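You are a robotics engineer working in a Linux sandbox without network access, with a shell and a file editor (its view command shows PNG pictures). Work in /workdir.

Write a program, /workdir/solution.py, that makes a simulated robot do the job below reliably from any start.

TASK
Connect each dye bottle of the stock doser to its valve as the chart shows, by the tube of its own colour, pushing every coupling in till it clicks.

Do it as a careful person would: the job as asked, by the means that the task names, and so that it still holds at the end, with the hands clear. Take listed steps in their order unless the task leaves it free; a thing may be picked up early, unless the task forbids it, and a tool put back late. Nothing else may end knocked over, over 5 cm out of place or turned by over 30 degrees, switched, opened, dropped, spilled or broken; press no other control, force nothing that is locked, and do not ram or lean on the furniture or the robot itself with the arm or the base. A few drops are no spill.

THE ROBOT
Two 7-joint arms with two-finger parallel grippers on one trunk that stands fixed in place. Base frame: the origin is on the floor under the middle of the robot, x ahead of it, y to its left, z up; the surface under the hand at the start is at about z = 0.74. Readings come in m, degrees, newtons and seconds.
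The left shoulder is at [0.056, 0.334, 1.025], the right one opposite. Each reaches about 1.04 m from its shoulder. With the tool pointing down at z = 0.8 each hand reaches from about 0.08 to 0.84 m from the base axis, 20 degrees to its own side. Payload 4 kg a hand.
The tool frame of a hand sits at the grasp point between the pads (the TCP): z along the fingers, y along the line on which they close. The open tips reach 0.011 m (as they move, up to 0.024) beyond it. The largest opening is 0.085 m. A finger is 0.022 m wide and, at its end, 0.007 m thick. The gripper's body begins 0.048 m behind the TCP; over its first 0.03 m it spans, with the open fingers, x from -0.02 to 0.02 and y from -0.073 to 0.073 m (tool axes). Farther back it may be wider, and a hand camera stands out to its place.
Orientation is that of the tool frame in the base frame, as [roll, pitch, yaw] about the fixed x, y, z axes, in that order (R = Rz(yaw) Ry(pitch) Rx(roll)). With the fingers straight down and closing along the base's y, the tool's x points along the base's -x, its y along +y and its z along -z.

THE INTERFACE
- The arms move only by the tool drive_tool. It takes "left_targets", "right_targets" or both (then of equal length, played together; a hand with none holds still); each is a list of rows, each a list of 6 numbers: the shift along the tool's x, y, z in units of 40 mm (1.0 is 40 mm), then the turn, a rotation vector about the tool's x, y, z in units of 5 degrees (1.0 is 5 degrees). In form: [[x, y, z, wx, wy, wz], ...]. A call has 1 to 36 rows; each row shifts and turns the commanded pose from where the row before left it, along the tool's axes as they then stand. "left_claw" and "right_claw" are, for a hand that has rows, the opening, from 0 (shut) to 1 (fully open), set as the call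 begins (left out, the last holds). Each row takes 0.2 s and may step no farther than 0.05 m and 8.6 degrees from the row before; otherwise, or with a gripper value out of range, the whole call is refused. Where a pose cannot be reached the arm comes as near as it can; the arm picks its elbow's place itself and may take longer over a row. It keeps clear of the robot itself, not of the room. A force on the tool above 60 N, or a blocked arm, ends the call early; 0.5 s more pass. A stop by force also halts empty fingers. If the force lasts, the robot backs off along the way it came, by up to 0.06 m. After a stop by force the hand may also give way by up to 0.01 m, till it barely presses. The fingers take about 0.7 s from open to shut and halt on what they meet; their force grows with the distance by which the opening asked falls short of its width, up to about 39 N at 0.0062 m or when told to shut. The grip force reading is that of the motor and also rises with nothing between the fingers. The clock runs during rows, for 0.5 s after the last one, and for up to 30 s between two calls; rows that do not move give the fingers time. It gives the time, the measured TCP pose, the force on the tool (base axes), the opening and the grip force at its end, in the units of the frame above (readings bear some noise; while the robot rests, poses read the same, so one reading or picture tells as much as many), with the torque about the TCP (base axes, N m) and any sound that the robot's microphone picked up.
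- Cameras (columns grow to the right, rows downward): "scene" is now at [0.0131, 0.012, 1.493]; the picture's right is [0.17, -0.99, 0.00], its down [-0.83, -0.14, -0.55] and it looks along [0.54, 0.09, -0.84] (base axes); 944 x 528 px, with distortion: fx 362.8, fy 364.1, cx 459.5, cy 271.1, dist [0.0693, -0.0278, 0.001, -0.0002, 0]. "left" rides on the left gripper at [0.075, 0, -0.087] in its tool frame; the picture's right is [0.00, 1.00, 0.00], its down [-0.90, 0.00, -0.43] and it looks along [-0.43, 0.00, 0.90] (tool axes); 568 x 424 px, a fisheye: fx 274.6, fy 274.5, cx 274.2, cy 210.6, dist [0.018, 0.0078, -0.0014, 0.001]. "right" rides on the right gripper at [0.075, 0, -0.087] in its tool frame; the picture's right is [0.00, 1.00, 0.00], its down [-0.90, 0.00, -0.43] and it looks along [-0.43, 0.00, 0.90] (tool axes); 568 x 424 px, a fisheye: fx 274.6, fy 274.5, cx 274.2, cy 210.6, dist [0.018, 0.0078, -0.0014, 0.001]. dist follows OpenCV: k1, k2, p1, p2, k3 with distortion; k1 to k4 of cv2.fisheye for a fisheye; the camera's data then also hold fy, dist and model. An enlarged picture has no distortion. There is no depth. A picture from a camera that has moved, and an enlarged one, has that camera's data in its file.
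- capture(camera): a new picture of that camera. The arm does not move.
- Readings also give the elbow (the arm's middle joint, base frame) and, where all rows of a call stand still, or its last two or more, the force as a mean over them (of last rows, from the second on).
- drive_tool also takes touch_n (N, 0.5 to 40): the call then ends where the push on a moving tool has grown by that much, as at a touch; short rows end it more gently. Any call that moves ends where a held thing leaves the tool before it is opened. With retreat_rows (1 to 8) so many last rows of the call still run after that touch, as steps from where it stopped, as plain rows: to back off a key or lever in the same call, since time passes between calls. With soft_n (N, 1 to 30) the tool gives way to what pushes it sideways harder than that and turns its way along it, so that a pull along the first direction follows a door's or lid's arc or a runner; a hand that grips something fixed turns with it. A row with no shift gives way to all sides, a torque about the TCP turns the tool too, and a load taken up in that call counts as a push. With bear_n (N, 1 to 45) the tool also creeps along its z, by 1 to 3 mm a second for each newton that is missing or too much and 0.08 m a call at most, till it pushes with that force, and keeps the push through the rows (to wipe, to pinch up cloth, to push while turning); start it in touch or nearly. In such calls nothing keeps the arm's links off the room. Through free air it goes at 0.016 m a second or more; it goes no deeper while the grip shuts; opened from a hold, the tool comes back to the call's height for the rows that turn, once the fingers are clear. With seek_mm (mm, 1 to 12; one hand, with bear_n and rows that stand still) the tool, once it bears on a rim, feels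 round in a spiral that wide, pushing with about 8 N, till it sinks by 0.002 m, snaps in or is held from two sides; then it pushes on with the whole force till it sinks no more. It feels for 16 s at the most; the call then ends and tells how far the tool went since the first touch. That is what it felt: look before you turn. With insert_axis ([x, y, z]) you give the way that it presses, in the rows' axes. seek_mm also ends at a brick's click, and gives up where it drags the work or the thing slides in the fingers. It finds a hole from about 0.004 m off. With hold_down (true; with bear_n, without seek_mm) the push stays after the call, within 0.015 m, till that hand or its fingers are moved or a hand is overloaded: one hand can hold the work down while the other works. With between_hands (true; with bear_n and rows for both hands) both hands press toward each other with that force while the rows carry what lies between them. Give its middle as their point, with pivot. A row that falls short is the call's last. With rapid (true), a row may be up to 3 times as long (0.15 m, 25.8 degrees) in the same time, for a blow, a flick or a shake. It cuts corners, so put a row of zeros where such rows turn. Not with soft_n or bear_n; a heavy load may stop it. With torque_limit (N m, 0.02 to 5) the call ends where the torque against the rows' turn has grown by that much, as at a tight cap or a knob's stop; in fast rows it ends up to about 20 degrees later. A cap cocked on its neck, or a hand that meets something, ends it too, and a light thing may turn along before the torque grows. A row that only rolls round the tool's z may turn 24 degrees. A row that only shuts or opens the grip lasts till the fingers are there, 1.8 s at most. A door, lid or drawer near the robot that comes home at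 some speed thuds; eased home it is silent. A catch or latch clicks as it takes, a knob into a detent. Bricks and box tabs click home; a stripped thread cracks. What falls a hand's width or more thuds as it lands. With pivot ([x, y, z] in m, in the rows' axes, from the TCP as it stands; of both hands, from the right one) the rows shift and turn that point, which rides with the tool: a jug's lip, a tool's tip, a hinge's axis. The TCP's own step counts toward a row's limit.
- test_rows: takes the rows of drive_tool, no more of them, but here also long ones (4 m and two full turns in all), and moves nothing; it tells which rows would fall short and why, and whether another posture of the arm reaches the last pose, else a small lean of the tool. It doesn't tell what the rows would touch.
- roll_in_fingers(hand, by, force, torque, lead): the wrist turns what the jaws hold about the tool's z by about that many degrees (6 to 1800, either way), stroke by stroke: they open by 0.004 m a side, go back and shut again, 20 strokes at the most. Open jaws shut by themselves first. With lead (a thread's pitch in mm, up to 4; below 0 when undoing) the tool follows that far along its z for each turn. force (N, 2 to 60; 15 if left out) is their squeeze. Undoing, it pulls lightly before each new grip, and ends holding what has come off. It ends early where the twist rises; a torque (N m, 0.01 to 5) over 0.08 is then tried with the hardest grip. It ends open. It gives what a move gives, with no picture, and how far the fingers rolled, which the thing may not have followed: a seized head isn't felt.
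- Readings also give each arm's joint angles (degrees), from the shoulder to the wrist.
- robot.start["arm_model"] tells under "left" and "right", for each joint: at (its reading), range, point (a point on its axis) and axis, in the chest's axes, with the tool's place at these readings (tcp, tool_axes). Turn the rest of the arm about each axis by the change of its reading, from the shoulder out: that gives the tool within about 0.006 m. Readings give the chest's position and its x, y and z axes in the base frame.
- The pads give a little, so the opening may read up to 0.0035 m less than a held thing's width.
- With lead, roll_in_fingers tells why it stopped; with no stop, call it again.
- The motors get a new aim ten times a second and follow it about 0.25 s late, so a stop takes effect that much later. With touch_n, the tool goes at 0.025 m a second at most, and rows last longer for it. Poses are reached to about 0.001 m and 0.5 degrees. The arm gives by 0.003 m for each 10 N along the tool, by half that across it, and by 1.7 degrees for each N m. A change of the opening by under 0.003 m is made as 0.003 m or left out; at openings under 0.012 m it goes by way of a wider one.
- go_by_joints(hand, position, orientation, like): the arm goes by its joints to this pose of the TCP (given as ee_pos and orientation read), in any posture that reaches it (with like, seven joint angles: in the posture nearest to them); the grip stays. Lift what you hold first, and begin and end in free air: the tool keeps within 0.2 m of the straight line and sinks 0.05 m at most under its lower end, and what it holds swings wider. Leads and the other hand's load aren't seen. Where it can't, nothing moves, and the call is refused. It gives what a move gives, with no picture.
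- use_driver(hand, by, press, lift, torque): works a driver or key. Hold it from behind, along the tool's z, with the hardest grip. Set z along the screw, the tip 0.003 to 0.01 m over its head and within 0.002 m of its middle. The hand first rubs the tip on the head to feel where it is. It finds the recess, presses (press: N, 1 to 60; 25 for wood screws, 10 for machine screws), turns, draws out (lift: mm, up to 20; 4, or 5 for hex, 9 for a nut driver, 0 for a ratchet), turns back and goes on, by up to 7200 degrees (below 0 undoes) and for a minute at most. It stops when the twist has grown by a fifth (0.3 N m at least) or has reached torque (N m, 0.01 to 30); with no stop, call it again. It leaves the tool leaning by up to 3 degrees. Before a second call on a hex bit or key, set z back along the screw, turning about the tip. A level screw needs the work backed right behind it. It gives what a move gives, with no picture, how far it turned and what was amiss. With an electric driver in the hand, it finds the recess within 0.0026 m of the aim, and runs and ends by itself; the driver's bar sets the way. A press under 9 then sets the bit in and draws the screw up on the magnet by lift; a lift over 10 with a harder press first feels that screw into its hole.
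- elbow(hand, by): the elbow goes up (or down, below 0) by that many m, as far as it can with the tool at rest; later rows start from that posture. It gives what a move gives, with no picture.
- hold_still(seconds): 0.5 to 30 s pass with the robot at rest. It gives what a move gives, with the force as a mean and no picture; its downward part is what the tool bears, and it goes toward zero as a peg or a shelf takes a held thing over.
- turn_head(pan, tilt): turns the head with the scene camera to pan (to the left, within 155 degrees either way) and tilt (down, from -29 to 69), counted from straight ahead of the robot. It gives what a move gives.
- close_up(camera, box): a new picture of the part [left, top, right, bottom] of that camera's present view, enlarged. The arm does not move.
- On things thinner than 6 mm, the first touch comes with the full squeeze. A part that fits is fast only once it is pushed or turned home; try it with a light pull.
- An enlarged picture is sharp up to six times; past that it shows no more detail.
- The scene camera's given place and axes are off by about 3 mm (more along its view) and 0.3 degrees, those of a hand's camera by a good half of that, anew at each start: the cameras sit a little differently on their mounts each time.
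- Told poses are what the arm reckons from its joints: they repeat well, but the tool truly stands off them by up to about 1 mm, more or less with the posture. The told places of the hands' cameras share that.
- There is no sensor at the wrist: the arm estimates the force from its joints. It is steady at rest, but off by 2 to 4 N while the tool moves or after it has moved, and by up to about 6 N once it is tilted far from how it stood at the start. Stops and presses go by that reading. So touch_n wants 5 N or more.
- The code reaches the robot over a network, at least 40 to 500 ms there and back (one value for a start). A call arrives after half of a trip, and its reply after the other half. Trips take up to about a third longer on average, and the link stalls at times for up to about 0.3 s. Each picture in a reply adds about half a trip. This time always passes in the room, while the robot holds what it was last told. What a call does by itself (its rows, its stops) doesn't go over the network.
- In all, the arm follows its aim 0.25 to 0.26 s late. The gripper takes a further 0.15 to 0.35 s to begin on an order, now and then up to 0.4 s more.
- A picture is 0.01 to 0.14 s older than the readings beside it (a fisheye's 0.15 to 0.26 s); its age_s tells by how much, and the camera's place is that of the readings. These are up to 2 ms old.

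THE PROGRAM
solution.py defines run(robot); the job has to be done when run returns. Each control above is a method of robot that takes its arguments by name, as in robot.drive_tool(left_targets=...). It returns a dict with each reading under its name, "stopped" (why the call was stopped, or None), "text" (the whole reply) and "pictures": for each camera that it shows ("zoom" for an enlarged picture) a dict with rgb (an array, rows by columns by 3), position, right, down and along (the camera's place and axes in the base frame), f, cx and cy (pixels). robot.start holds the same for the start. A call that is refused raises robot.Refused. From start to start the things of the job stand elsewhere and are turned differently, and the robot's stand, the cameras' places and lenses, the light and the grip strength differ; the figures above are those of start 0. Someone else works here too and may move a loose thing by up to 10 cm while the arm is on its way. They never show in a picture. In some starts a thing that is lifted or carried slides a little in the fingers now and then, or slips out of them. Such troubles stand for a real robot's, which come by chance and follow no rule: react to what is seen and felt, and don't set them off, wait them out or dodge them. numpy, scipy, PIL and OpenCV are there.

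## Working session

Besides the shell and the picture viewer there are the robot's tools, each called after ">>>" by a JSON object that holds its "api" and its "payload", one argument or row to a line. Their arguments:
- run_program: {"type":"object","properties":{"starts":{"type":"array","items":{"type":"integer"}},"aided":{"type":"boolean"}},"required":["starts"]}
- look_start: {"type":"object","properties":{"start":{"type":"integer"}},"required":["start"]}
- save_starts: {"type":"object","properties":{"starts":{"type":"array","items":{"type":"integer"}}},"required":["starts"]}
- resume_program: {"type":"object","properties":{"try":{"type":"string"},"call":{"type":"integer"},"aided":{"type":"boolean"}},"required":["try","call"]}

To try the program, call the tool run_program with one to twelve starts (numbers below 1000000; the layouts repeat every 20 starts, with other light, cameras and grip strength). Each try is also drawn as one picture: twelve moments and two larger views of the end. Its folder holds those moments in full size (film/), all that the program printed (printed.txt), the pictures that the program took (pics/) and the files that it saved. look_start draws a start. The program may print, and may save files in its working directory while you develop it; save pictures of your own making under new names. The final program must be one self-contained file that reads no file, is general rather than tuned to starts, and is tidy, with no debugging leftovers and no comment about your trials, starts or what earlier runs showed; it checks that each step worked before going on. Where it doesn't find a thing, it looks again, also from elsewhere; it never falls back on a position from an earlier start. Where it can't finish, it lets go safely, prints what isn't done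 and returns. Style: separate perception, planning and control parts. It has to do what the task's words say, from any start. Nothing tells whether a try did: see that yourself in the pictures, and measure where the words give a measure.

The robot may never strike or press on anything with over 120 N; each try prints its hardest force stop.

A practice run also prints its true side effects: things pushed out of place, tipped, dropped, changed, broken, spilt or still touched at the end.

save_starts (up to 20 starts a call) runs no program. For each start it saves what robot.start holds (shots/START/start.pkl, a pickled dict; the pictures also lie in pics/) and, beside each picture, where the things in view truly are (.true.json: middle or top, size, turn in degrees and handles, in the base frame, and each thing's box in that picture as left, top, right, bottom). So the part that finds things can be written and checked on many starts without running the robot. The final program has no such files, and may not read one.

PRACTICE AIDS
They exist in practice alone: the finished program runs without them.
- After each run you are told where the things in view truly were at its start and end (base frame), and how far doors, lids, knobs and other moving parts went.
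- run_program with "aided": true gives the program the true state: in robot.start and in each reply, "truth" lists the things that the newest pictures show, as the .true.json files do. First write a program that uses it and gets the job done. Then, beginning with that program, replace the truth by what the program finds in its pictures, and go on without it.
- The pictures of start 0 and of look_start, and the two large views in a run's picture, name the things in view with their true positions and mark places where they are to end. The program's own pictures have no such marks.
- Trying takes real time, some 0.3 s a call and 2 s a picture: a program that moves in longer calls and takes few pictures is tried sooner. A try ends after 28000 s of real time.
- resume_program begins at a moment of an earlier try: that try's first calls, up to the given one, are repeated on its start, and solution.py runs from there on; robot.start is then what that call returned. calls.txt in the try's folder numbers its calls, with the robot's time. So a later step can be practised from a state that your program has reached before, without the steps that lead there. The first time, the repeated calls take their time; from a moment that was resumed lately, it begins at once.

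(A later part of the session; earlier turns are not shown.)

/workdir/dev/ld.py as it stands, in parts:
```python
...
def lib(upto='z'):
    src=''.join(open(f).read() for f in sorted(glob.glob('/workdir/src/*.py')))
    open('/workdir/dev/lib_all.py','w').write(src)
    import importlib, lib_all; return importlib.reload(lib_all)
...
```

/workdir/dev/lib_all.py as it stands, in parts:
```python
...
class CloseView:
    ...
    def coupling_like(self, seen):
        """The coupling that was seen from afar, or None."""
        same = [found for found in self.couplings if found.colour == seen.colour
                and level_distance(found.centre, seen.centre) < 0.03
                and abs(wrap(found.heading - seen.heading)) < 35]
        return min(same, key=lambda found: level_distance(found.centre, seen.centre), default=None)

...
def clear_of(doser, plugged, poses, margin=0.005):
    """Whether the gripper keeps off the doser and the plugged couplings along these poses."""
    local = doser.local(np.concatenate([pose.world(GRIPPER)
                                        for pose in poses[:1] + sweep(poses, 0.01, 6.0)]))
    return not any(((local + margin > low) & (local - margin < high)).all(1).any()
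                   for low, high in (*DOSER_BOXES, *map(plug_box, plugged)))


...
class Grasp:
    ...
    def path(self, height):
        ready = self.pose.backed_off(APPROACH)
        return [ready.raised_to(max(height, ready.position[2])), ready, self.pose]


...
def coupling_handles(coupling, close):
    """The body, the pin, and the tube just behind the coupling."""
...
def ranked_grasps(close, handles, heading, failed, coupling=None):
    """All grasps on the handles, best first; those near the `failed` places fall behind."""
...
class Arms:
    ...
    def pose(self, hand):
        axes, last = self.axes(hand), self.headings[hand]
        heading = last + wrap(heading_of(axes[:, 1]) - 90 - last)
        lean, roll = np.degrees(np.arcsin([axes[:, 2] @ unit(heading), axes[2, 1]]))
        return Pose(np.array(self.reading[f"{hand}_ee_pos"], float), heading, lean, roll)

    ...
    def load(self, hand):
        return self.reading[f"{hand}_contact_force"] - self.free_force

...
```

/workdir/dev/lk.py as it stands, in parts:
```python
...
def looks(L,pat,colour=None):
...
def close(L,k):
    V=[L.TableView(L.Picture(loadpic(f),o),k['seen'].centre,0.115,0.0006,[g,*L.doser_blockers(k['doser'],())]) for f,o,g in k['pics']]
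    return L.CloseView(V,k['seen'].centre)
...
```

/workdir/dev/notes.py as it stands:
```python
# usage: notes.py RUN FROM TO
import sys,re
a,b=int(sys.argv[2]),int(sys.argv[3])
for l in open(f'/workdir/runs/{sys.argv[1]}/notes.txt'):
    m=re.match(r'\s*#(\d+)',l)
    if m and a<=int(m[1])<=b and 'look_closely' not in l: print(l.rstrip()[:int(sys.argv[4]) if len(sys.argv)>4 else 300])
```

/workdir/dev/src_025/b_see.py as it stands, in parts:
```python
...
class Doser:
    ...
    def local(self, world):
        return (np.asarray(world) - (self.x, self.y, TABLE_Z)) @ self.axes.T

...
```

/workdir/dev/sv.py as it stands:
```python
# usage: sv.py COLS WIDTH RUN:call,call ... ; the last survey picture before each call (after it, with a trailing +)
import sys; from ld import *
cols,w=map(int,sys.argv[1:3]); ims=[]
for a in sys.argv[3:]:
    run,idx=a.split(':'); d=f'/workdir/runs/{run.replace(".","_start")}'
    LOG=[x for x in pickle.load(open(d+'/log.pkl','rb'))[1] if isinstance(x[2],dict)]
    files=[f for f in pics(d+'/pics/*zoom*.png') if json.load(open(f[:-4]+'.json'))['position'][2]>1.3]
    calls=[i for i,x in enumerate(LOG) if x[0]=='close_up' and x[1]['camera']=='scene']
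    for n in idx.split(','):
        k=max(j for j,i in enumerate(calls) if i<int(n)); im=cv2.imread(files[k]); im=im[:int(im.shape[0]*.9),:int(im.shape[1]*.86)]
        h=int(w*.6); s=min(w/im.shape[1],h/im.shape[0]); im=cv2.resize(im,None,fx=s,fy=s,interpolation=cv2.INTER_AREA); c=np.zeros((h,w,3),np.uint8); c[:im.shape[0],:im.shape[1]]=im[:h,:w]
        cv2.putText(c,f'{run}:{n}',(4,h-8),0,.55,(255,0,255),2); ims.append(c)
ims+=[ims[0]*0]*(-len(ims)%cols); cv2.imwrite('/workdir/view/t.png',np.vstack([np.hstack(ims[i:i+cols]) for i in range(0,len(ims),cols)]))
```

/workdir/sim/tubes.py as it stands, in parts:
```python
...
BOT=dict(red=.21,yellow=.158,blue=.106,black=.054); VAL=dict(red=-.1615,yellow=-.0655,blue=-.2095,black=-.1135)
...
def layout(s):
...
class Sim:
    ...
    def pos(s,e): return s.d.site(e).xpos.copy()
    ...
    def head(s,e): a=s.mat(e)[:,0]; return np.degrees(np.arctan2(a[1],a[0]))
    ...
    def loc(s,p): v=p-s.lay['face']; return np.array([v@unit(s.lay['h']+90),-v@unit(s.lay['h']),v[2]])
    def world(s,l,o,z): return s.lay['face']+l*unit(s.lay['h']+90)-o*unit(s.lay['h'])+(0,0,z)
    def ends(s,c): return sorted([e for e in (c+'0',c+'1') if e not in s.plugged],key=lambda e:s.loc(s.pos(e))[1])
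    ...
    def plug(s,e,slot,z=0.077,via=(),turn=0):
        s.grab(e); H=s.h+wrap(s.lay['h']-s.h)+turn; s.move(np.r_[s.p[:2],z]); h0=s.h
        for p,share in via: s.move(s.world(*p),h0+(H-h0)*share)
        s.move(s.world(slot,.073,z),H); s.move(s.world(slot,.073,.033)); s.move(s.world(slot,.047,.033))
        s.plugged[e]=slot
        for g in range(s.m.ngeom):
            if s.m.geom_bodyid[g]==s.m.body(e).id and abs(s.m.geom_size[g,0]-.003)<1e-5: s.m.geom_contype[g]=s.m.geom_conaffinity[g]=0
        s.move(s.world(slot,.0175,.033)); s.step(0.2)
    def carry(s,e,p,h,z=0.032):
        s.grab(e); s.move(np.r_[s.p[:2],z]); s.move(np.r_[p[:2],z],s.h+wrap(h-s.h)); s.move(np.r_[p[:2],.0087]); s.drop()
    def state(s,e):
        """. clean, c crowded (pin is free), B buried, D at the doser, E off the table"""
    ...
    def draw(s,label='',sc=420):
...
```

```bash
cd /workdir; cat dev/sheet.py; grep -n "doser truth\|find_doser\|measure_doser" runs/026_start75/notes.txt; python dev/notes.py 026_start75 304 346 220; python dev/notes.py 026_start75 516 560 220; python dev/sheet.py 3 600 026.75:right:33,34,35; ls runs/026_start75/pics | wc -l
```

```text
# usage: sheet.py COLS WIDTH RUN:KIND:i,j,k ... ; KIND: survey | hover | hand ; 1-based indices (surveys as in brief.py)
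import sys; from ld import *
cols,w=map(int,sys.argv[1:3]); ims=[]
for a in sys.argv[3:]:
    run,kind,idx=a.split(':'); fs=[]
    for f in pics(f'/workdir/runs/{run.replace(".","_start")}/pics/*.png'):
        c=json.load(open(f[:-4]+'.json')); z=c['position'][2]
        k='survey' if z>1.3 and 'zoom' in f else 'full' if z>1.3 else 'hand' if 'zoom' in f else 'hover'
        if '000_' not in f and kind==k: fs.append(f)
    off=int(next((a[1:] for a in idx.split(',') if a.startswith('+')),1)) if kind=='survey' and not 'r' in idx else 0; idx=','.join(a for a in idx.split(',') if not a.startswith('+')); idx=idx.replace('r','')
    for i in eval('['+idx+']'):
        im=cv2.imread(fs[i-1+off] if i>0 else fs[i])
        if kind=='survey': im=im[:,:int(im.shape[1]*.86)]
        h=int(w*.68); s=min(w/im.shape[1],h/im.shape[0]); im=cv2.resize(im,None,fx=s,fy=s,interpolation=cv2.INTER_AREA); c=np.zeros((h,w,3),np.uint8); c[:im.shape[0],:im.shape[1]]=im[:h,:w]
        cv2.putText(c,f'{run}:{i}',(4,16),0,.55,(255,0,255),2); ims.append(c)
ims+=[ims[0]*0]*(-len(ims)%cols); cv2.imwrite('/workdir/view/t.png',np.vstack([np.hstack(ims[i:i+cols]) for i in range(0,len(ims),cols)]))
1:  #1 doser truth ([0.719, -0.099, 0.812], -86.0)
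2:#2-6 find_doser[] -> None D(0.6553,-0.1043,3.57)
3:#6-14 measure_doser[] -> None D(0.6581,-0.1027,4.40)[[0.0028 0.0016 0.    ] [ 0.     -0.0016  0.    ] [0.     0.0004 0.    ]][]
250:  #649 doser truth ([0.717, -0.098, 0.812], -87.0)
#314-315 choose_grasp[right <plug red(0.572,-0.147,0.7485,-5,0,s1.05) -0.1615> 604xG(r8.5,d6.8,l-8,r0,o27,c0.00)] -> G(r8.5,d6.8,l-8,r0,o27,c0.00)
#315-319 pick[right G(r8.5,d6.8,l-8,r0,o27,c0.00)] -> None P(0.5692,-0.1471,0.7747,-6.9,-7.9) w0.0168 g28.5 F[-0.6, 1.1, 1.5] t713.4 err(2.6,0.2,-1.7,tilt68,dip20)
#319-320 carry[right P(0.5948,-0.2696,0.7893,4.4,12.1)] -> None P(0.5944,-0.2704,0.7891,4.6,11.8) w0.0168 g28.8 F[0.3, 1.0, 3.3] t723.5
#320-322 check_hold[right H(0.1,16.6,12.1) red] -> [pic H(0.3,16.6,13.0)] geo err(2.1,-0.4,-1.0,tilt88,dip0) new err(1.9,-0.4,-1.1,tilt88,dip1) read [-0.0002 0.86]
#323-324 enter[right D(0.6573,-0.1028,4.40) -0.1615 H(0.3,16.6,13.0)] -> True P(0.6330,-0.2662,0.7891,4.5,12.9) w0.0168 g29.0 F[-1.8, 4.2, 2.7] t731.3
  #338 t=746.0 None ['heard: snap']
#324-339 push_home[right H(0.3,16.6,13.0) 28] -> None n15 peak19 gap-31.6 click
#339-339 leave_in[right -0.1615] -> None P(0.6542,-0.2646,0.7890,4.5,12.8) w0.0168 g28.9 F[-5.0, 2.6, -1.8] t747.0
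#319-340 plug_in[right <plug red(0.572,-0.147,0.7485,-5,0,s1.05) -0.1615> H(0.1,16.6,12.1)] -> None P(0.6542,-0.2647,0.7891,4.4,12.9) w0.0265 g0.0 F[-1.1, 2.3, 0.3] t749.1
#304-340 do[<plug red(0.572,-0.147,0.7485,-5,0,s1.05) -0.1615> right [P(0.5772,-0.0871,0.8650,-4.8,0.0) P(0.6420,-0.1527,0.8650,-4.8,0.0) P(0.5673,-0.2067,0.8650,-4.8,0.0)] True] -> None
#340-342 withdraw[right] -> None P(0.3997,-0.4791,1.0201,-45.0,-0.1) w0.0853 g0.1 F[-0.9, 4.3, 1.1] t768.9
#342-343 survey[] -> None plugged [-0.2095, -0.1615, -0.1135, -0.0655, 0.054, 0.106, 0.158] red(0.613,-0.028,0.7485,56,0,s1.33)L45
#343-346 choose_hand[<plug red(0.613,-0.028,0.7485,56,0,s1.33) 0.21>] -> [right [P(0.5351,-0.0359,0.8650,56.2,15.0) P(0.6239,-0.0111,0.8650,56.2,15.0) P(0.6349,-0.1026,0.8650,56.2,15.0)] True]
#346-356 do[<plug red(0.613,-0.028,0.7485,56,0,s1.33) 0.21> right [P(0.5351,-0.0359,0.8650,56.2,15.0) P(0.6239,-0.0111,0.8650,56.2,15.0) P(0.6349,-0.1026,0.8650,56.2,15.0)] True] TROUBLE there is no room for the fingers 
#516-517 choose_hand[<fetch red(0.557,-0.220,0.7485,-52,0,s0.00) None>] -> [right [P(0.6040,-0.1833,0.8650,-51.9,0.0) P(0.6000,-0.2754,0.8650,-51.9,0.0) P(0.5096,-0.2574,0.8650,-51.9,0.0)] False]
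#527-528 choose_grasp[right <fetch red(0.557,-0.220,0.7485,-52,0,s0.00) None> 240xG(r2.5,d2.0,l-4,r0,o15,c2.98)] -> G(r2.5,d2.0,l-4,r0,o15,c2.98)
#528-532 pick[right G(r2.5,d2.0,l-4,r0,o15,c2.98)] -> None P(0.5693,-0.2447,0.7947,-35.4,-3.9) w0.004 g28.9 F[0.2, 2.7, 3.3] t1222.7 err(-80.3,-42.2,-0.2,tilt90,dip4)
  #534 t=1225.8 stopped in row 2 (right hand): the force on the tool changed by as much as was asked; the commanded pose now lies on the row's line, as far along as the tool got ["stopped in row 2 (right hand): the force
#533-534 carry[right P(0.5642,-0.3423,0.7817,-35.4,-0.3)] TROUBLE the right arm was stopped: stopped in row 2 (right hand): the force on the tool changed by as much as was asked; the commanded pose now lies on the row's 
#532-534 lay_down[right [ 0.4794 -0.3868  0.74  ] [-35.44]] TROUBLE the right arm was stopped: stopped in row 2 (right hand): the force on the tool changed by as much as was asked; the commanded pose now lies on the row'
#517-534 do[<fetch red(0.557,-0.220,0.7485,-52,0,s0.00) None> right [P(0.6040,-0.1833,0.8650,-51.9,0.0) P(0.6000,-0.2754,0.8650,-51.9,0.0) P(0.5096,-0.2574,0.8650,-51.9,0.0)] False] TROUBLE the right arm was stopped: sto
  #536 t=1229.9 None ['heard: pop']
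#535-536 carry[right P(0.5411,-0.2777,0.7817,-35.7,-0.3)] -> None P(0.5398,-0.2768,0.7828,-35.4,-0.8) w0.004 g28.6 F[0.9, 2.1, 2.1] t1229.9
#534-538 lay_down[right [ 0.565  -0.2343  0.7868] [-35.7]] -> None P(0.5403,-0.2772,0.7694,-36.0,0.0) w0.0141 g0.1 F[0.9, 2.7, 2.6] t1233.4
#534-538 let_go[right] -> None P(0.5403,-0.2772,0.7694,-36.0,0.0) w0.0141 g0.1 F[0.9, 2.7, 2.6] t1233.4
#538-540 withdraw[right] -> None P(0.4014,-0.4796,1.0205,-45.0,0.2) w0.0853 g0.1 F[0.3, 1.5, -0.4] t1250.8
#540-549 survey[] -> None plugged [-0.2095, -0.1135, -0.0655, 0.054, 0.106, 0.158] red(0.633,-0.294,0.7485,-16,0,s1.12)L50
#549-550 choose_hand[<plug red(0.633,-0.294,0.7485,-16,0,s1.12) -0.1615>] -> [right [P(0.6501,-0.2366,0.8850,-16.2,0.0) P(0.7005,-0.3138,0.8850,-16.2,0.0) P(0.6165,-0.3518,0.8850,-16.2,0.0)] True]
#560-560 choose_grasp[right <plug red(0.633,-0.294,0.7485,-16,0,s1.12) -0.1615> 525xG(r8.5,d4.0,l0,r-22,o24,c3.75)] TROUBLE there is no room for the fingers at the red tube's end
#550-560 do[<plug red(0.633,-0.294,0.7485,-16,0,s1.12) -0.1615> right [P(0.6501,-0.2366,0.8850,-16.2,0.0) P(0.7005,-0.3138,0.8850,-16.2,0.0) P(0.6165,-0.3518,0.8850,-16.2,0.0)] True] TROUBLE there is no room for the fing
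#560-561 let_go[right] -> None P(0.6511,-0.2359,0.8850,-16.6,-0.3) w0.0397 g0.1 F[-1.6, 0.9, 1.7] t1290.9
300Traceback (most recent call last):
  File "/workdir/dev/sheet.py", line 12, in <module>
    im=cv2.imread(fs[i-1+off] if i>0 else fs[i])
                  ~~^^^^^^^^^
IndexError: list index out of range
```

```bash
cd /workdir; python dev/sheet.py 3 620 026.75:hover:25,26,27,28,29,30 026.75:hover:49,50,51
```

```text
(no output)
```

View /workdir/view/t.png

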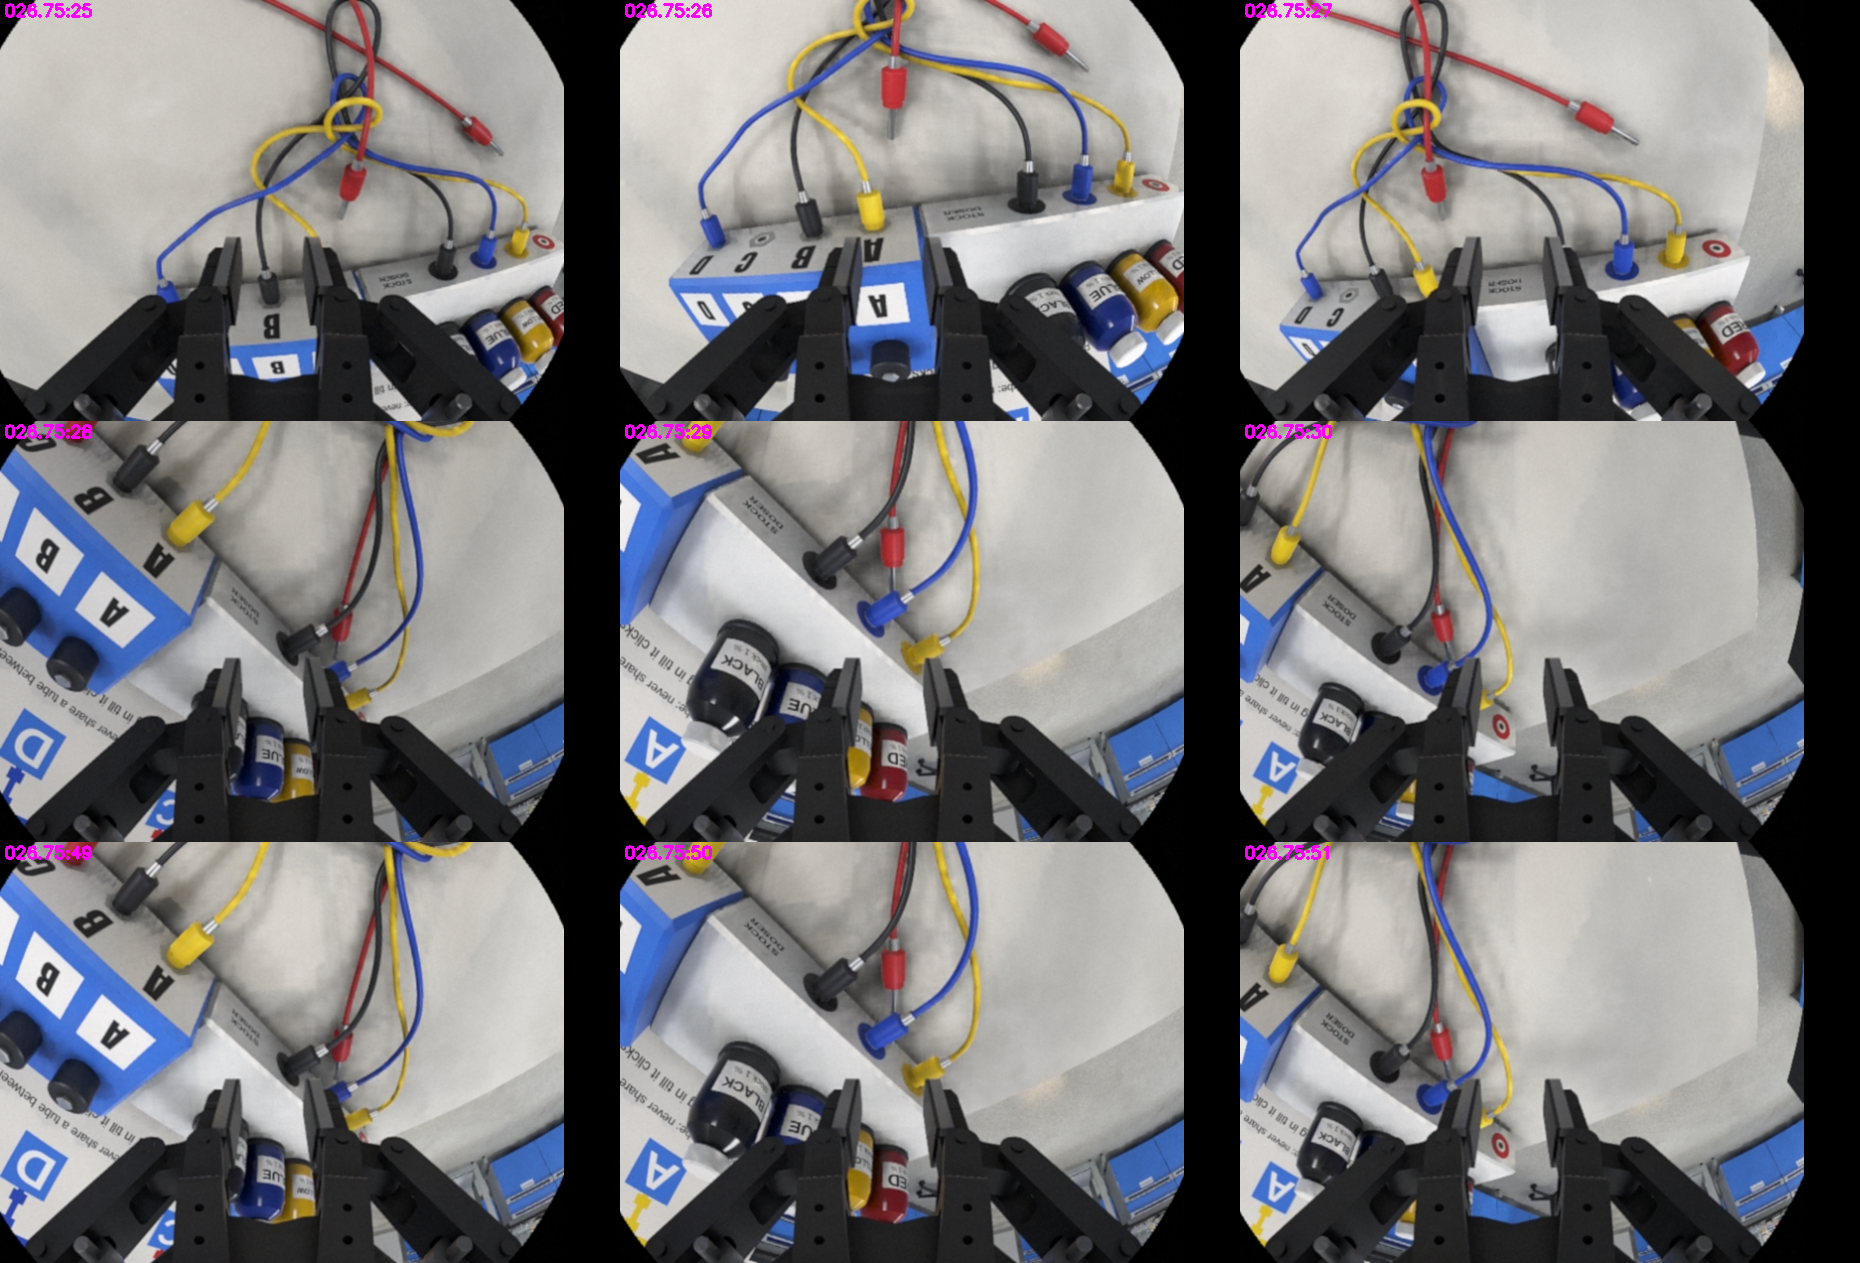

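```bash
cd /workdir/dev; cat t_tr.py; cat ld.py; python t_tr.py 026.75:378 026.75:427 026.75:517 025.55:436
```

```text
# usage: t_tr.py RUN:call ... ; table view with traces and the planned draw/find steps
from lk import *; L=lib(); from collections import Counter
ims=[]
for a in sys.argv[1:]:
    run,n=a.split(':'); pat=run.replace('.','_start')
    k=[k for k in surveys(L,pat) if int(k['tag'].split('#')[1])<=int(n)][-1]; S=pickle.load(open(f'/workdir/runs/{pat}/states.pkl','rb'))[int(k['tag'].split('#')[1])]
    v=view(L,k); S['table']=k['table']; D=k['doser']; sc=L.read_scene([v],D,k['plugged'])
    im=cv2.resize(np.uint8(v.rgb[:,:,::-1]),None,fx=1,fy=1); px=lambda p:tuple(np.int32(v.cells(p)))
    cv2.rectangle(im,px(S['table'].low),px(S['table'].high),(0,160,0),1)
    steps=[s for s in L.next_steps(sc,D,S['table'],S['links'],Counter())]
    col=steps[0].piece.colour if steps else 'red'
    for e in sc.ends(col):
        for p in sc.traces[e][::2]: cv2.circle(im,px(p),1,(0,255,0) if e in sc.loose else (255,255,0),-1)
    print(a,[(s.key[-1],len(sc.traces.get(s.piece,[])),round(s.slack,2),s.haul is not None) for s in steps if s.piece.colour==col])
    for s in steps:
        if s.slot or s.piece.colour!=col: continue
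        p=L.resting_places(s,sc,D,S['table'],s.goal,[s.piece.heading])[0]
        cv2.arrowedLine(im,px(s.piece.centre),px(p.centre),(255,0,255),1,tipLength=.1); cv2.circle(im,px(s.goal),4,(255,0,255),1)
    im=np.ascontiguousarray(im[::-1,::-1][60:640,110:830]); im=cv2.resize(im,None,fx=.85,fy=.85,interpolation=cv2.INTER_AREA); cv2.putText(im,a,(4,16),0,.55,(255,0,255),2); ims.append(im)
tile(ims,3)
import glob, pickle, time, numpy as np, cv2, json, os
def lib(upto='z'):
    src=''.join(open(f).read() for f in sorted(glob.glob('/workdir/src/*.py')))
    open('/workdir/dev/lib_all.py','w').write(src)
    import importlib, lib_all; return importlib.reload(lib_all)
def survey(s): return pickle.load(open(f'/workdir/runs/010_start{s}/survey.pkl','rb'))
def truth(s): return json.load(open(f'/workdir/shots/{s}/pics/000_scene.true.json'))['things']
def loadpic(f):
    c={k:(np.array(v) if isinstance(v,list) else v) for k,v in json.load(open(f[:-4]+'.json')).items()}
    c['rgb']=cv2.imread(f)[:,:,::-1].copy(); return c
def pics(pattern): return sorted(glob.glob(pattern),key=lambda f:int(os.path.basename(f).split('_')[0]))
026.75:378 [('plug', 45, 0.53, False), ('draw', 0, np.float64(0.43), False), ('fetch', 0, np.float64(0.25), False)]
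026.75:427 [('plug', 45, 0.53, False), ('draw', 0, np.float64(0.43), False), ('fetch', 0, np.float64(0.25), False)]
026.75:517 [('fetch', 0, np.float64(0.24), False)]
025.55:436 [('fetch', 0, np.float64(0.24), False)]
```

View /workdir/view/t.png

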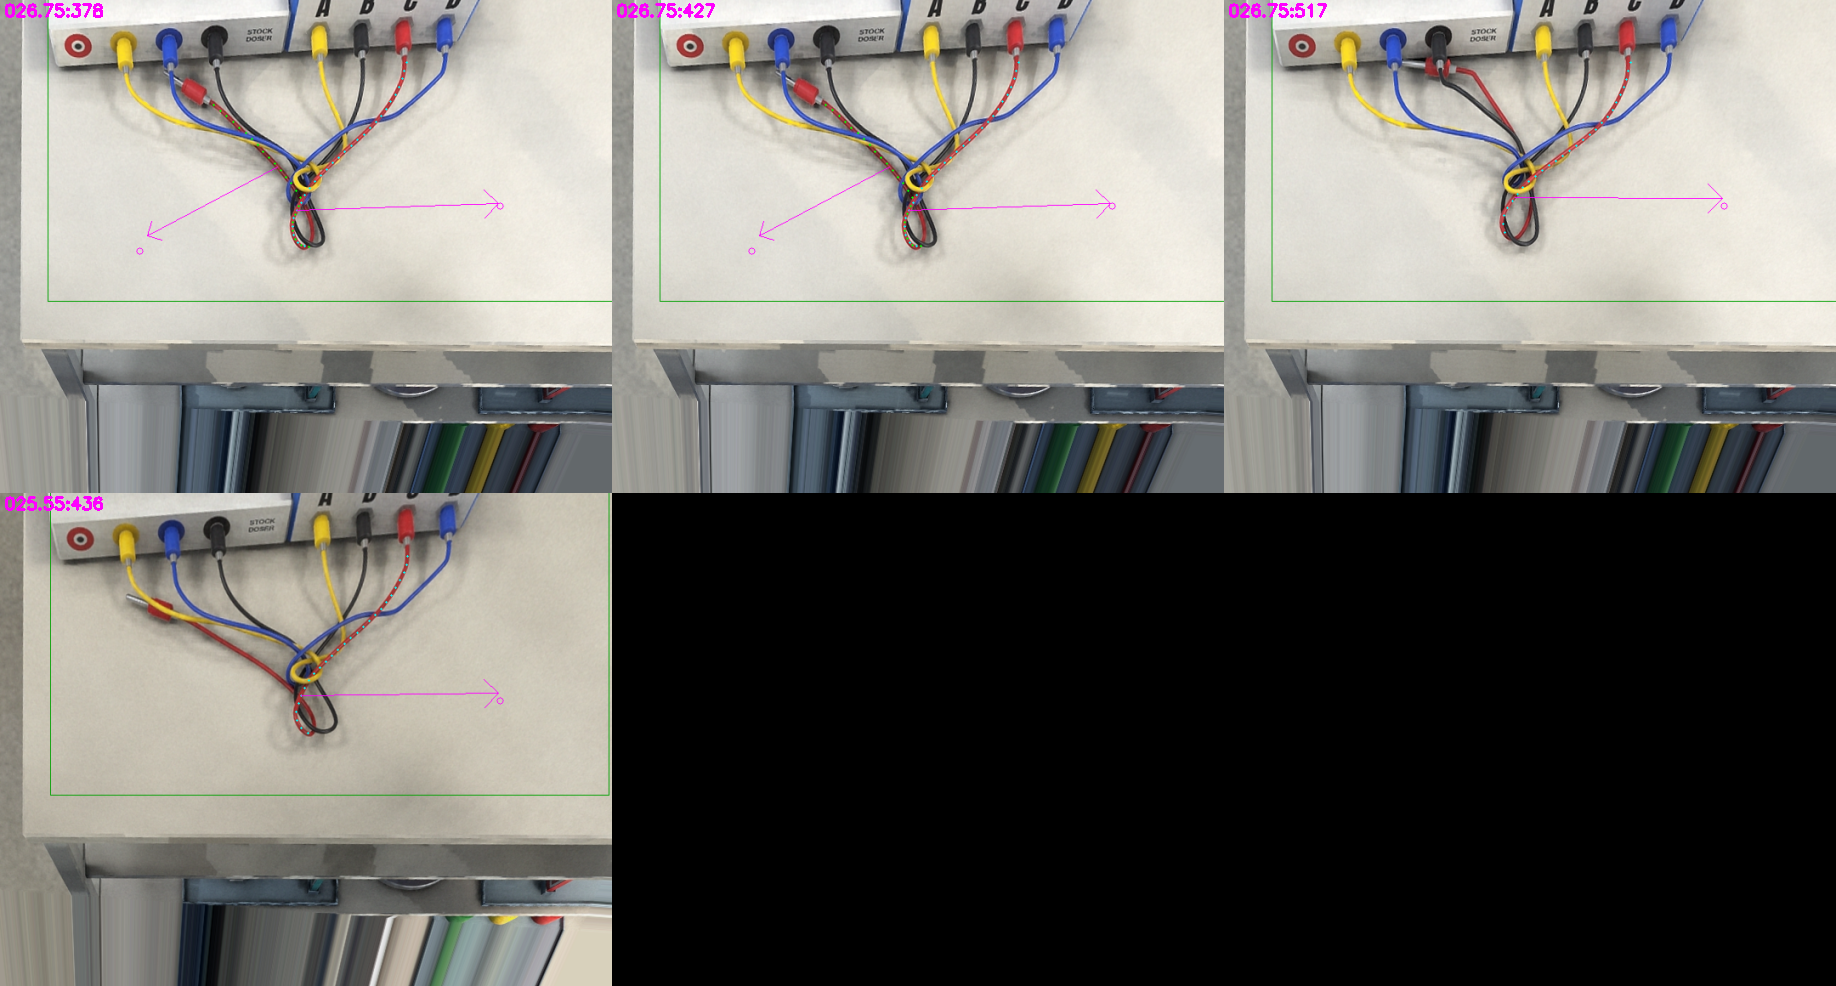

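```bash
cd /workdir/dev; grep -n -A6 "def plug_box" ../src/b_see.py; cat > t_gr.py <<'E'
# usage: t_gr.py RUN#call ; which grasps are refused by which margin
from lk import *; L=lib()
for a in sys.argv[1:]:
    run,n=a.split('#')
    k=[k for k in looks(L,run.replace('.','_start')) if k['tag']==a][0]; C=close(L,k); c=C.coupling_like(k['seen']); D=k['doser']
    print(a,'local',np.round(D.local(c.centre),3),round(c.heading-D.heading))
    G=L.ranked_grasps(C,L.coupling_handles(c,C),c.heading,[],c)
    for name,f in [('m5',lambda p:L.clear_of(D,k['plugged'],p))]+[(f'plug{m}',lambda p,m=m:L.clear_of(D,(),p) and L.clear_of(D,k['plugged'],p,m/1e3)) for m in (2,0,-2,-4)]+[('noplug',lambda p:L.clear_of(D,(),p))]:
        out=[]
        for g in G:
            if g.cost>7.5: break
            if f(g.path(L.HOVER_Z)):
                out.append(f'r{g.handle.radius*1e3:.1f} al{c.local(g.handle.piece.centre)[0]*1e3:.0f} d{(L.FINGER_TIP-g.pose.local(g.handle.piece.centre)[2])*1e3:.1f} l{g.pose.lean:.0f} roll{g.pose.roll:.0f} o{g.opening*1e3:.0f} c{g.cost:.2f}')
                if len(out)==3: break
        print(name,out)
E
python t_gr.py '026.75#346' '026.75#484' '025.55#371' '026.75#550'
```

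```text
125:def plug_box(slot):
126-    """The room that a plugged coupling takes, in the doser's frame."""
127-    return ((slot - BODY_RADIUS, 0.0, SOCKET_HEIGHT - BODY_RADIUS),
128-            (slot + BODY_RADIUS, BODY_FRONT - FERRULE_END, SOCKET_HEIGHT + BODY_RADIUS))
129-
130-
131-def face_ring(slot, radius, count=8):
026.75#346 local [0.079 0.039 0.008] 52
m5 ['r2.5 al-55 d2.0 l4 roll0 o15 c6.93', 'r2.5 al-55 d1.0 l4 roll0 o15 c7.20']
plug2 ['r2.5 al-55 d2.0 l4 roll0 o15 c6.93', 'r2.5 al-55 d1.0 l4 roll0 o15 c7.20']
plug0 ['r2.5 al-55 d2.0 l4 roll0 o15 c6.93', 'r2.5 al-55 d1.0 l4 roll0 o15 c7.20']
plug-2 ['r2.5 al-55 d2.0 l4 roll0 o15 c6.93', 'r2.5 al-55 d1.0 l4 roll0 o15 c7.20']
plug-4 ['r2.5 al-55 d2.0 l4 roll0 o15 c6.93', 'r2.5 al-55 d1.0 l4 roll0 o15 c7.20']
noplug ['r8.5 al2 d2.0 l12 roll-12 o21 c2.96', 'r8.5 al-3 d3.0 l7 roll-12 o22 c3.25', 'r8.5 al0 d2.0 l12 roll-12 o21 c3.77']
026.75#484 local [0.075 0.032 0.008] 49
m5 ['r2.5 al-54 d4.0 l7 roll0 o15 c6.58', 'r2.5 al-47 d4.0 l6 roll0 o15 c6.58', 'r2.5 al-54 d3.0 l7 roll0 o15 c6.72']
plug2 ['r2.5 al-54 d4.0 l7 roll0 o15 c6.58', 'r2.5 al-47 d4.0 l6 roll0 o15 c6.58', 'r2.5 al-54 d3.0 l7 roll0 o15 c6.72']
plug0 ['r2.5 al-54 d4.0 l7 roll0 o15 c6.58', 'r2.5 al-47 d4.0 l6 roll0 o15 c6.58', 'r2.5 al-54 d3.0 l7 roll0 o15 c6.72']
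plug-2 ['r2.5 al-54 d4.0 l7 roll0 o15 c6.58', 'r2.5 al-47 d4.0 l6 roll0 o15 c6.58', 'r2.5 al-54 d3.0 l7 roll0 o15 c6.72']
plug-4 ['r2.5 al-54 d4.0 l7 roll0 o15 c6.58', 'r2.5 al-47 d4.0 l6 roll0 o15 c6.58', 'r2.5 al-54 d3.0 l7 roll0 o15 c6.72']
noplug ['r2.5 al-54 d4.0 l7 roll0 o15 c6.58', 'r2.5 al-47 d4.0 l6 roll0 o15 c6.58', 'r2.5 al-54 d3.0 l7 roll0 o15 c6.72']
025.55#371 local [0.12  0.065 0.01 ] 60
m5 ['r2.5 al-54 d2.0 l-0 roll0 o15 c7.23']
plug2 ['r2.5 al-54 d2.0 l-0 roll0 o15 c7.23']
plug0 ['r2.5 al-54 d2.0 l-0 roll0 o15 c7.23']
plug-2 ['r2.5 al-54 d2.0 l-0 roll0 o15 c7.23']
plug-4 ['r2.5 al-54 d2.0 l-0 roll0 o15 c7.23']
noplug ['r2.5 al-54 d2.0 l-0 roll0 o15 c7.23']
026.75#550 local [-0.19   0.041  0.012] -23
m5 ['r8.5 al-11 d6.8 l0 roll0 o27 c6.34', 'r8.5 al-11 d5.5 l0 roll0 o27 c6.34', 'r8.5 al-11 d4.0 l0 roll0 o27 c6.42']
plug2 ['r8.5 al-6 d6.8 l0 roll12 o27 c5.04', 'r8.5 al-6 d5.5 l0 roll12 o27 c5.04', 'r8.5 al-6 d4.0 l0 roll12 o27 c5.12']
plug0 ['r8.5 al-6 d6.8 l0 roll12 o27 c5.04', 'r8.5 al-6 d5.5 l0 roll12 o27 c5.04', 'r8.5 al-6 d6.8 l-5 roll12 o27 c5.09']
plug-2 ['r8.5 al-3 d6.8 l0 roll12 o27 c4.92', 'r8.5 al-3 d5.5 l0 roll12 o27 c4.92', 'r8.5 al-3 d4.0 l0 roll12 o27 c5.00']
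plug-4 ['r8.5 al0 d6.8 l0 roll12 o27 c4.80', 'r8.5 al0 d5.5 l0 roll12 o27 c4.80', 'r8.5 al0 d4.0 l0 roll12 o27 c4.88']
noplug ['r8.5 al0 d6.8 l0 roll12 o27 c4.80', 'r8.5 al0 d5.5 l0 roll12 o27 c4.80', 'r8.5 al0 d4.0 l0 roll12 o27 c4.88']
```

```bash
cd /workdir/sim; cat > strat2.py <<'E'
from tubes import *; import time,sys,pickle,copy
from multiprocessing import Pool
C=dict(k='black',y='yellow',b='blue',r='red')
LAY=[s for s in range(20) if s!=16]
V={'V0':'bfB bnV+ rfV rnB','V0s':'bfB bnV rfV rnB','V1':'bfV bnB rfV rnB','V2':'rfV rnB bfB bnV+','V4':'rfV bfB rnB bnV+','V6':'bfB rfV rnB bnV+','V7':'bfB rfV bnV+ rnB','V8':'bfV rfV bnB rnB','V9':'bfV rfV rnB bnB'}
def do(S,w):
    c=C[w[0]]; E=S.ends(c); e=E[0] if w[1]=='f' else E[-1]; st=S.state(e)
    S.plug(e,(BOT if w[2]=='B' else VAL)[c],turn=360 if '+' in w and 40<S.head(e)<180 else 0); S.draw(w+' '+st); return st
def play(a):
    s,seed=a; lay=layout(s); rng=np.random.default_rng(1000*seed+s)
    lay['U']={c:(p+rng.normal(0,.006,2),h+rng.normal(0,3)) for c,(p,h) in lay['U'].items()}
    S=Sim(lay,seed=seed); out=''; S.draw(f'{s}')
    for w in 'kfV knB yfV ynB'.split():
        if w=='yfV':
            for e in S.ends('blue')+S.ends('red'):
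                l,o,_=S.loc(S.pos(e))
                if o<.08 and abs(l)<.27: S.carry(e,S.world(l,.15,0),S.head(e),z=.077)
        out+=do(S,w)
    res={}
    for n,v in V.items():
        T=copy.copy(S); T.m=copy.copy(S.m); T.d=copy.copy(S.d); T.plugged=dict(S.plugged); T.frames=[S.frames[-1]]; T.fmax=0
        T.d=mujoco.MjData(T.m); mujoco.mj_copyData(T.d,T.m,S.d)
        res[n]=(''.join(do(T,w) for w in v.split()),T.fmax,[cv2.imencode('.jpg',f)[1] for f in T.frames])
    pickle.dump((out,res),open(f'/tmp/s2/{s}_{seed}.pkl','wb'))
    print(s,seed,out,' '.join(f'{n}:{r[0]}{"!" if r[1]>8 else ""}' for n,r in res.items()),flush=True)
if __name__=='__main__':
    Pool(2).map(play,[(s,seed) for seed in range(1,6) for s in LAY],1)
E
mkdir -p /tmp/s2; (OMP_NUM_THREADS=1 nohup nice python strat2.py > /tmp/s2/log.txt 2>&1 &) ; cd /workdir; python dev/sv.py 4 470 026.85:259,335,371,405,436,470,999 026.93:275,325,353,385,418,450,497,999
```

```text
(no output)
```

View /workdir/view/t.png

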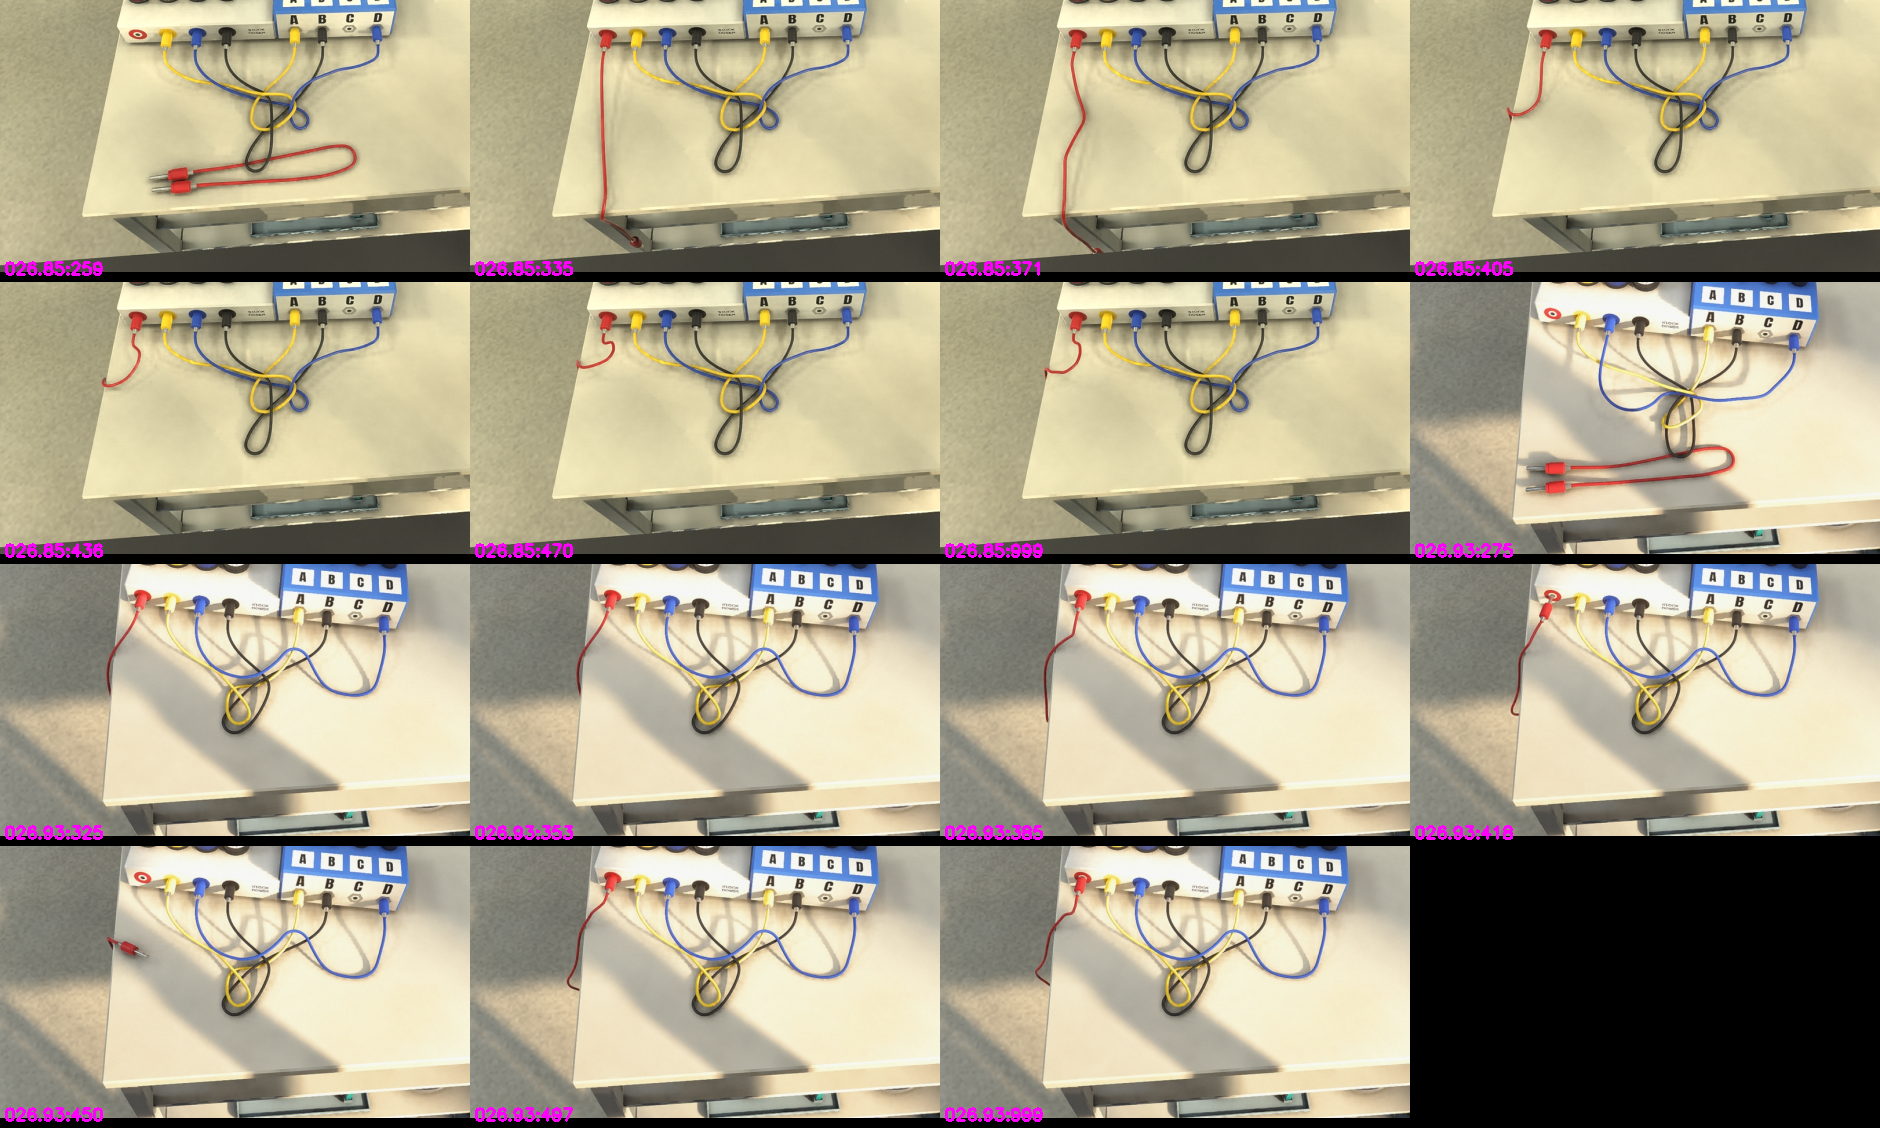

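```bash
cd /workdir; python dev/notes.py 026_start85 334 404 260; python - <<'E'
import pickle,numpy as np
st,LOG=pickle.load(open('/workdir/runs/026_start85/log.pkl','rb')); LOG=[x for x in LOG if isinstance(x[2],dict)]
for i in range(349,362):
    n,kw,q=LOG[i]; print(i,n,q.get('right_ee_pos'),q.get('right_orientation'),q.get('stopped'), q['text'][:300] if n=='test_rows' else '')
E
cat /tmp/s2/log.txt
```

```text
#345-346 choose_grasp[right <fetch red(0.261,0.257,0.7485,9,0,s0.00) None> 178xG(r2.5,d6.8,l-5,r0,o15,c2.10)] -> G(r2.5,d6.8,l-5,r0,o15,c2.10)
#346-350 pick[right G(r2.5,d6.8,l-5,r0,o15,c2.10)] -> None P(0.2633,0.2549,0.7658,12.4,-5.0) w0.0032 g35.6 F[0.5, 2.5, -0.2] t648.9 err(34.7,-25.4,283.0,tilt2,dip5)
#351-351 lay_down[right [ 0.417  -0.2342  0.74  ] [12.02]] TROUBLE there is no place to lay the red tube's end P(0.3813,0.2768,0.9275,11.8,-4.9) w0.0032 g34.8 F[-0.6, 0.4, 0.1] t659.3
#335-351 do[<fetch red(0.261,0.257,0.7485,9,0,s0.00) None> right [P(0.2510,0.3161,0.8650,9.4,0.0) P(0.3299,0.2684,0.8650,9.4,0.0) P(0.2706,0.1977,0.8650,9.4,0.0)] False] TROUBLE there is no place to lay the red tube's end
#351-351 lay_down[right [0.3211 0.2669 0.838 ] [11.8]] TROUBLE there is no place to lay the red tube's end P(0.3813,0.2768,0.9275,11.8,-4.9) w0.0032 g34.8 F[-0.6, 0.4, 0.1] t659.3
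#351-355 let_go[right] -> None P(0.3813,0.2767,0.7671,11.8,-5.0) w0.0132 g0.2 F[-0.6, 2.4, 1.4] t677.8
#355-358 withdraw[right] -> None P(0.3991,-0.4808,1.0205,-44.8,-0.2) w0.0848 g0.0 F[0.5, 3.4, 0.6] t715.3
#358-367 survey[] -> None plugged [-0.2095, -0.1135, -0.0655, 0.054, 0.106, 0.158, 0.21]
#367-371 choose_hand[<fetch red(0.232,0.268,0.7485,6,0,s0.00) None>] -> [right [P(0.2257,0.3277,0.8650,6.4,0.0) P(0.3019,0.2759,0.8650,6.4,0.0) P(0.2391,0.2085,0.8650,6.4,0.0)] False]
#381-383 choose_grasp[right <fetch red(0.232,0.268,0.7485,6,0,s0.00) None> 140xG(r2.5,d6.8,l13,r0,o15,c2.10)] -> G(r2.5,d6.8,l6,r0,o15,c2.10)
#383-387 pick[right G(r2.5,d6.8,l6,r0,o15,c2.10)] -> None P(0.2373,0.2653,0.7678,5.7,6.4) w0.0035 g34.4 F[-0.2, 1.3, 1.1] t751.0 err(37.5,-18.6,279.7,tilt2,dip-6)
#388-388 lay_down[right [ 0.417  -0.2342  0.74  ] [5.766]] TROUBLE there is no place to lay the red tube's end P(0.4140,0.2834,0.9769,5.7,6.5) w0.0035 g35.5 F[-2.1, 1.6, 1.5] t763.4
#371-388 do[<fetch red(0.232,0.268,0.7485,6,0,s0.00) None> right [P(0.2257,0.3277,0.8650,6.4,0.0) P(0.3019,0.2759,0.8650,6.4,0.0) P(0.2391,0.2085,0.8650,6.4,0.0)] False] TROUBLE there is no place to lay the red tube's end
#388-388 lay_down[right [0.3232 0.2758 0.8627] [5.723]] TROUBLE there is no place to lay the red tube's end P(0.4140,0.2834,0.9769,5.7,6.5) w0.0035 g35.5 F[-2.1, 1.6, 1.5] t763.4
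#388-392 let_go[right] -> None P(0.4144,0.2842,0.7667,5.8,6.5) w0.0135 g0.4 F[0.9, 0.9, 2.8] t784.2
#392-395 withdraw[right] -> None P(0.3997,-0.4802,1.0198,-45.0,-0.0) w0.0853 g0.1 F[-1.9, 1.7, 0.8] t822.7
#395-404 survey[] -> None plugged [-0.2095, -0.1135, -0.0655, 0.054, 0.106, 0.158, 0.21]
#404-405 choose_hand[<fetch red(0.428,0.289,0.7485,6,0,s0.00) None>] -> [left [P(0.4219,0.3486,0.8650,5.7,0.0) P(0.4975,0.2958,0.8650,5.7,0.0) P(0.4338,0.2292,0.8650,5.7,0.0)] False]
349 drive_tool [0.2633, 0.2549, 0.7658] [179.9, -5.0, -167.6] None 
350 drive_tool [0.3813, 0.2768, 0.9275] [180.0, -4.9, -168.2] None 
351 drive_tool [0.383, 0.2766, 0.8554] [180.0, -4.9, -168.2] None 
352 drive_tool [0.3829, 0.2773, 0.7835] [-179.9, -5.0, -168.2] None 
353 drive_tool [0.3813, 0.2766, 0.7669] [-179.9, -5.0, -168.2] None 
354 drive_tool [0.3813, 0.2767, 0.7671] [-179.9, -5.0, -168.2] None 
355 drive_tool [0.3817, 0.2764, 0.7822] [180.0, -5.0, -168.2] None 
356 drive_tool [0.3985, -0.3776, 1.0043] [179.7, -0.7, 143.2] None 
357 drive_tool [0.3991, -0.4808, 1.0205] [-179.9, -0.2, 135.2] None 
358 close_up None None None 
359 drive_tool [0.3991, -0.4805, 1.0205] [-179.8, -0.2, 135.3] None 
360 hold_still [0.3991, -0.4804, 1.0204] [-179.8, -0.2, 135.3] None 
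361 capture None None None 
```

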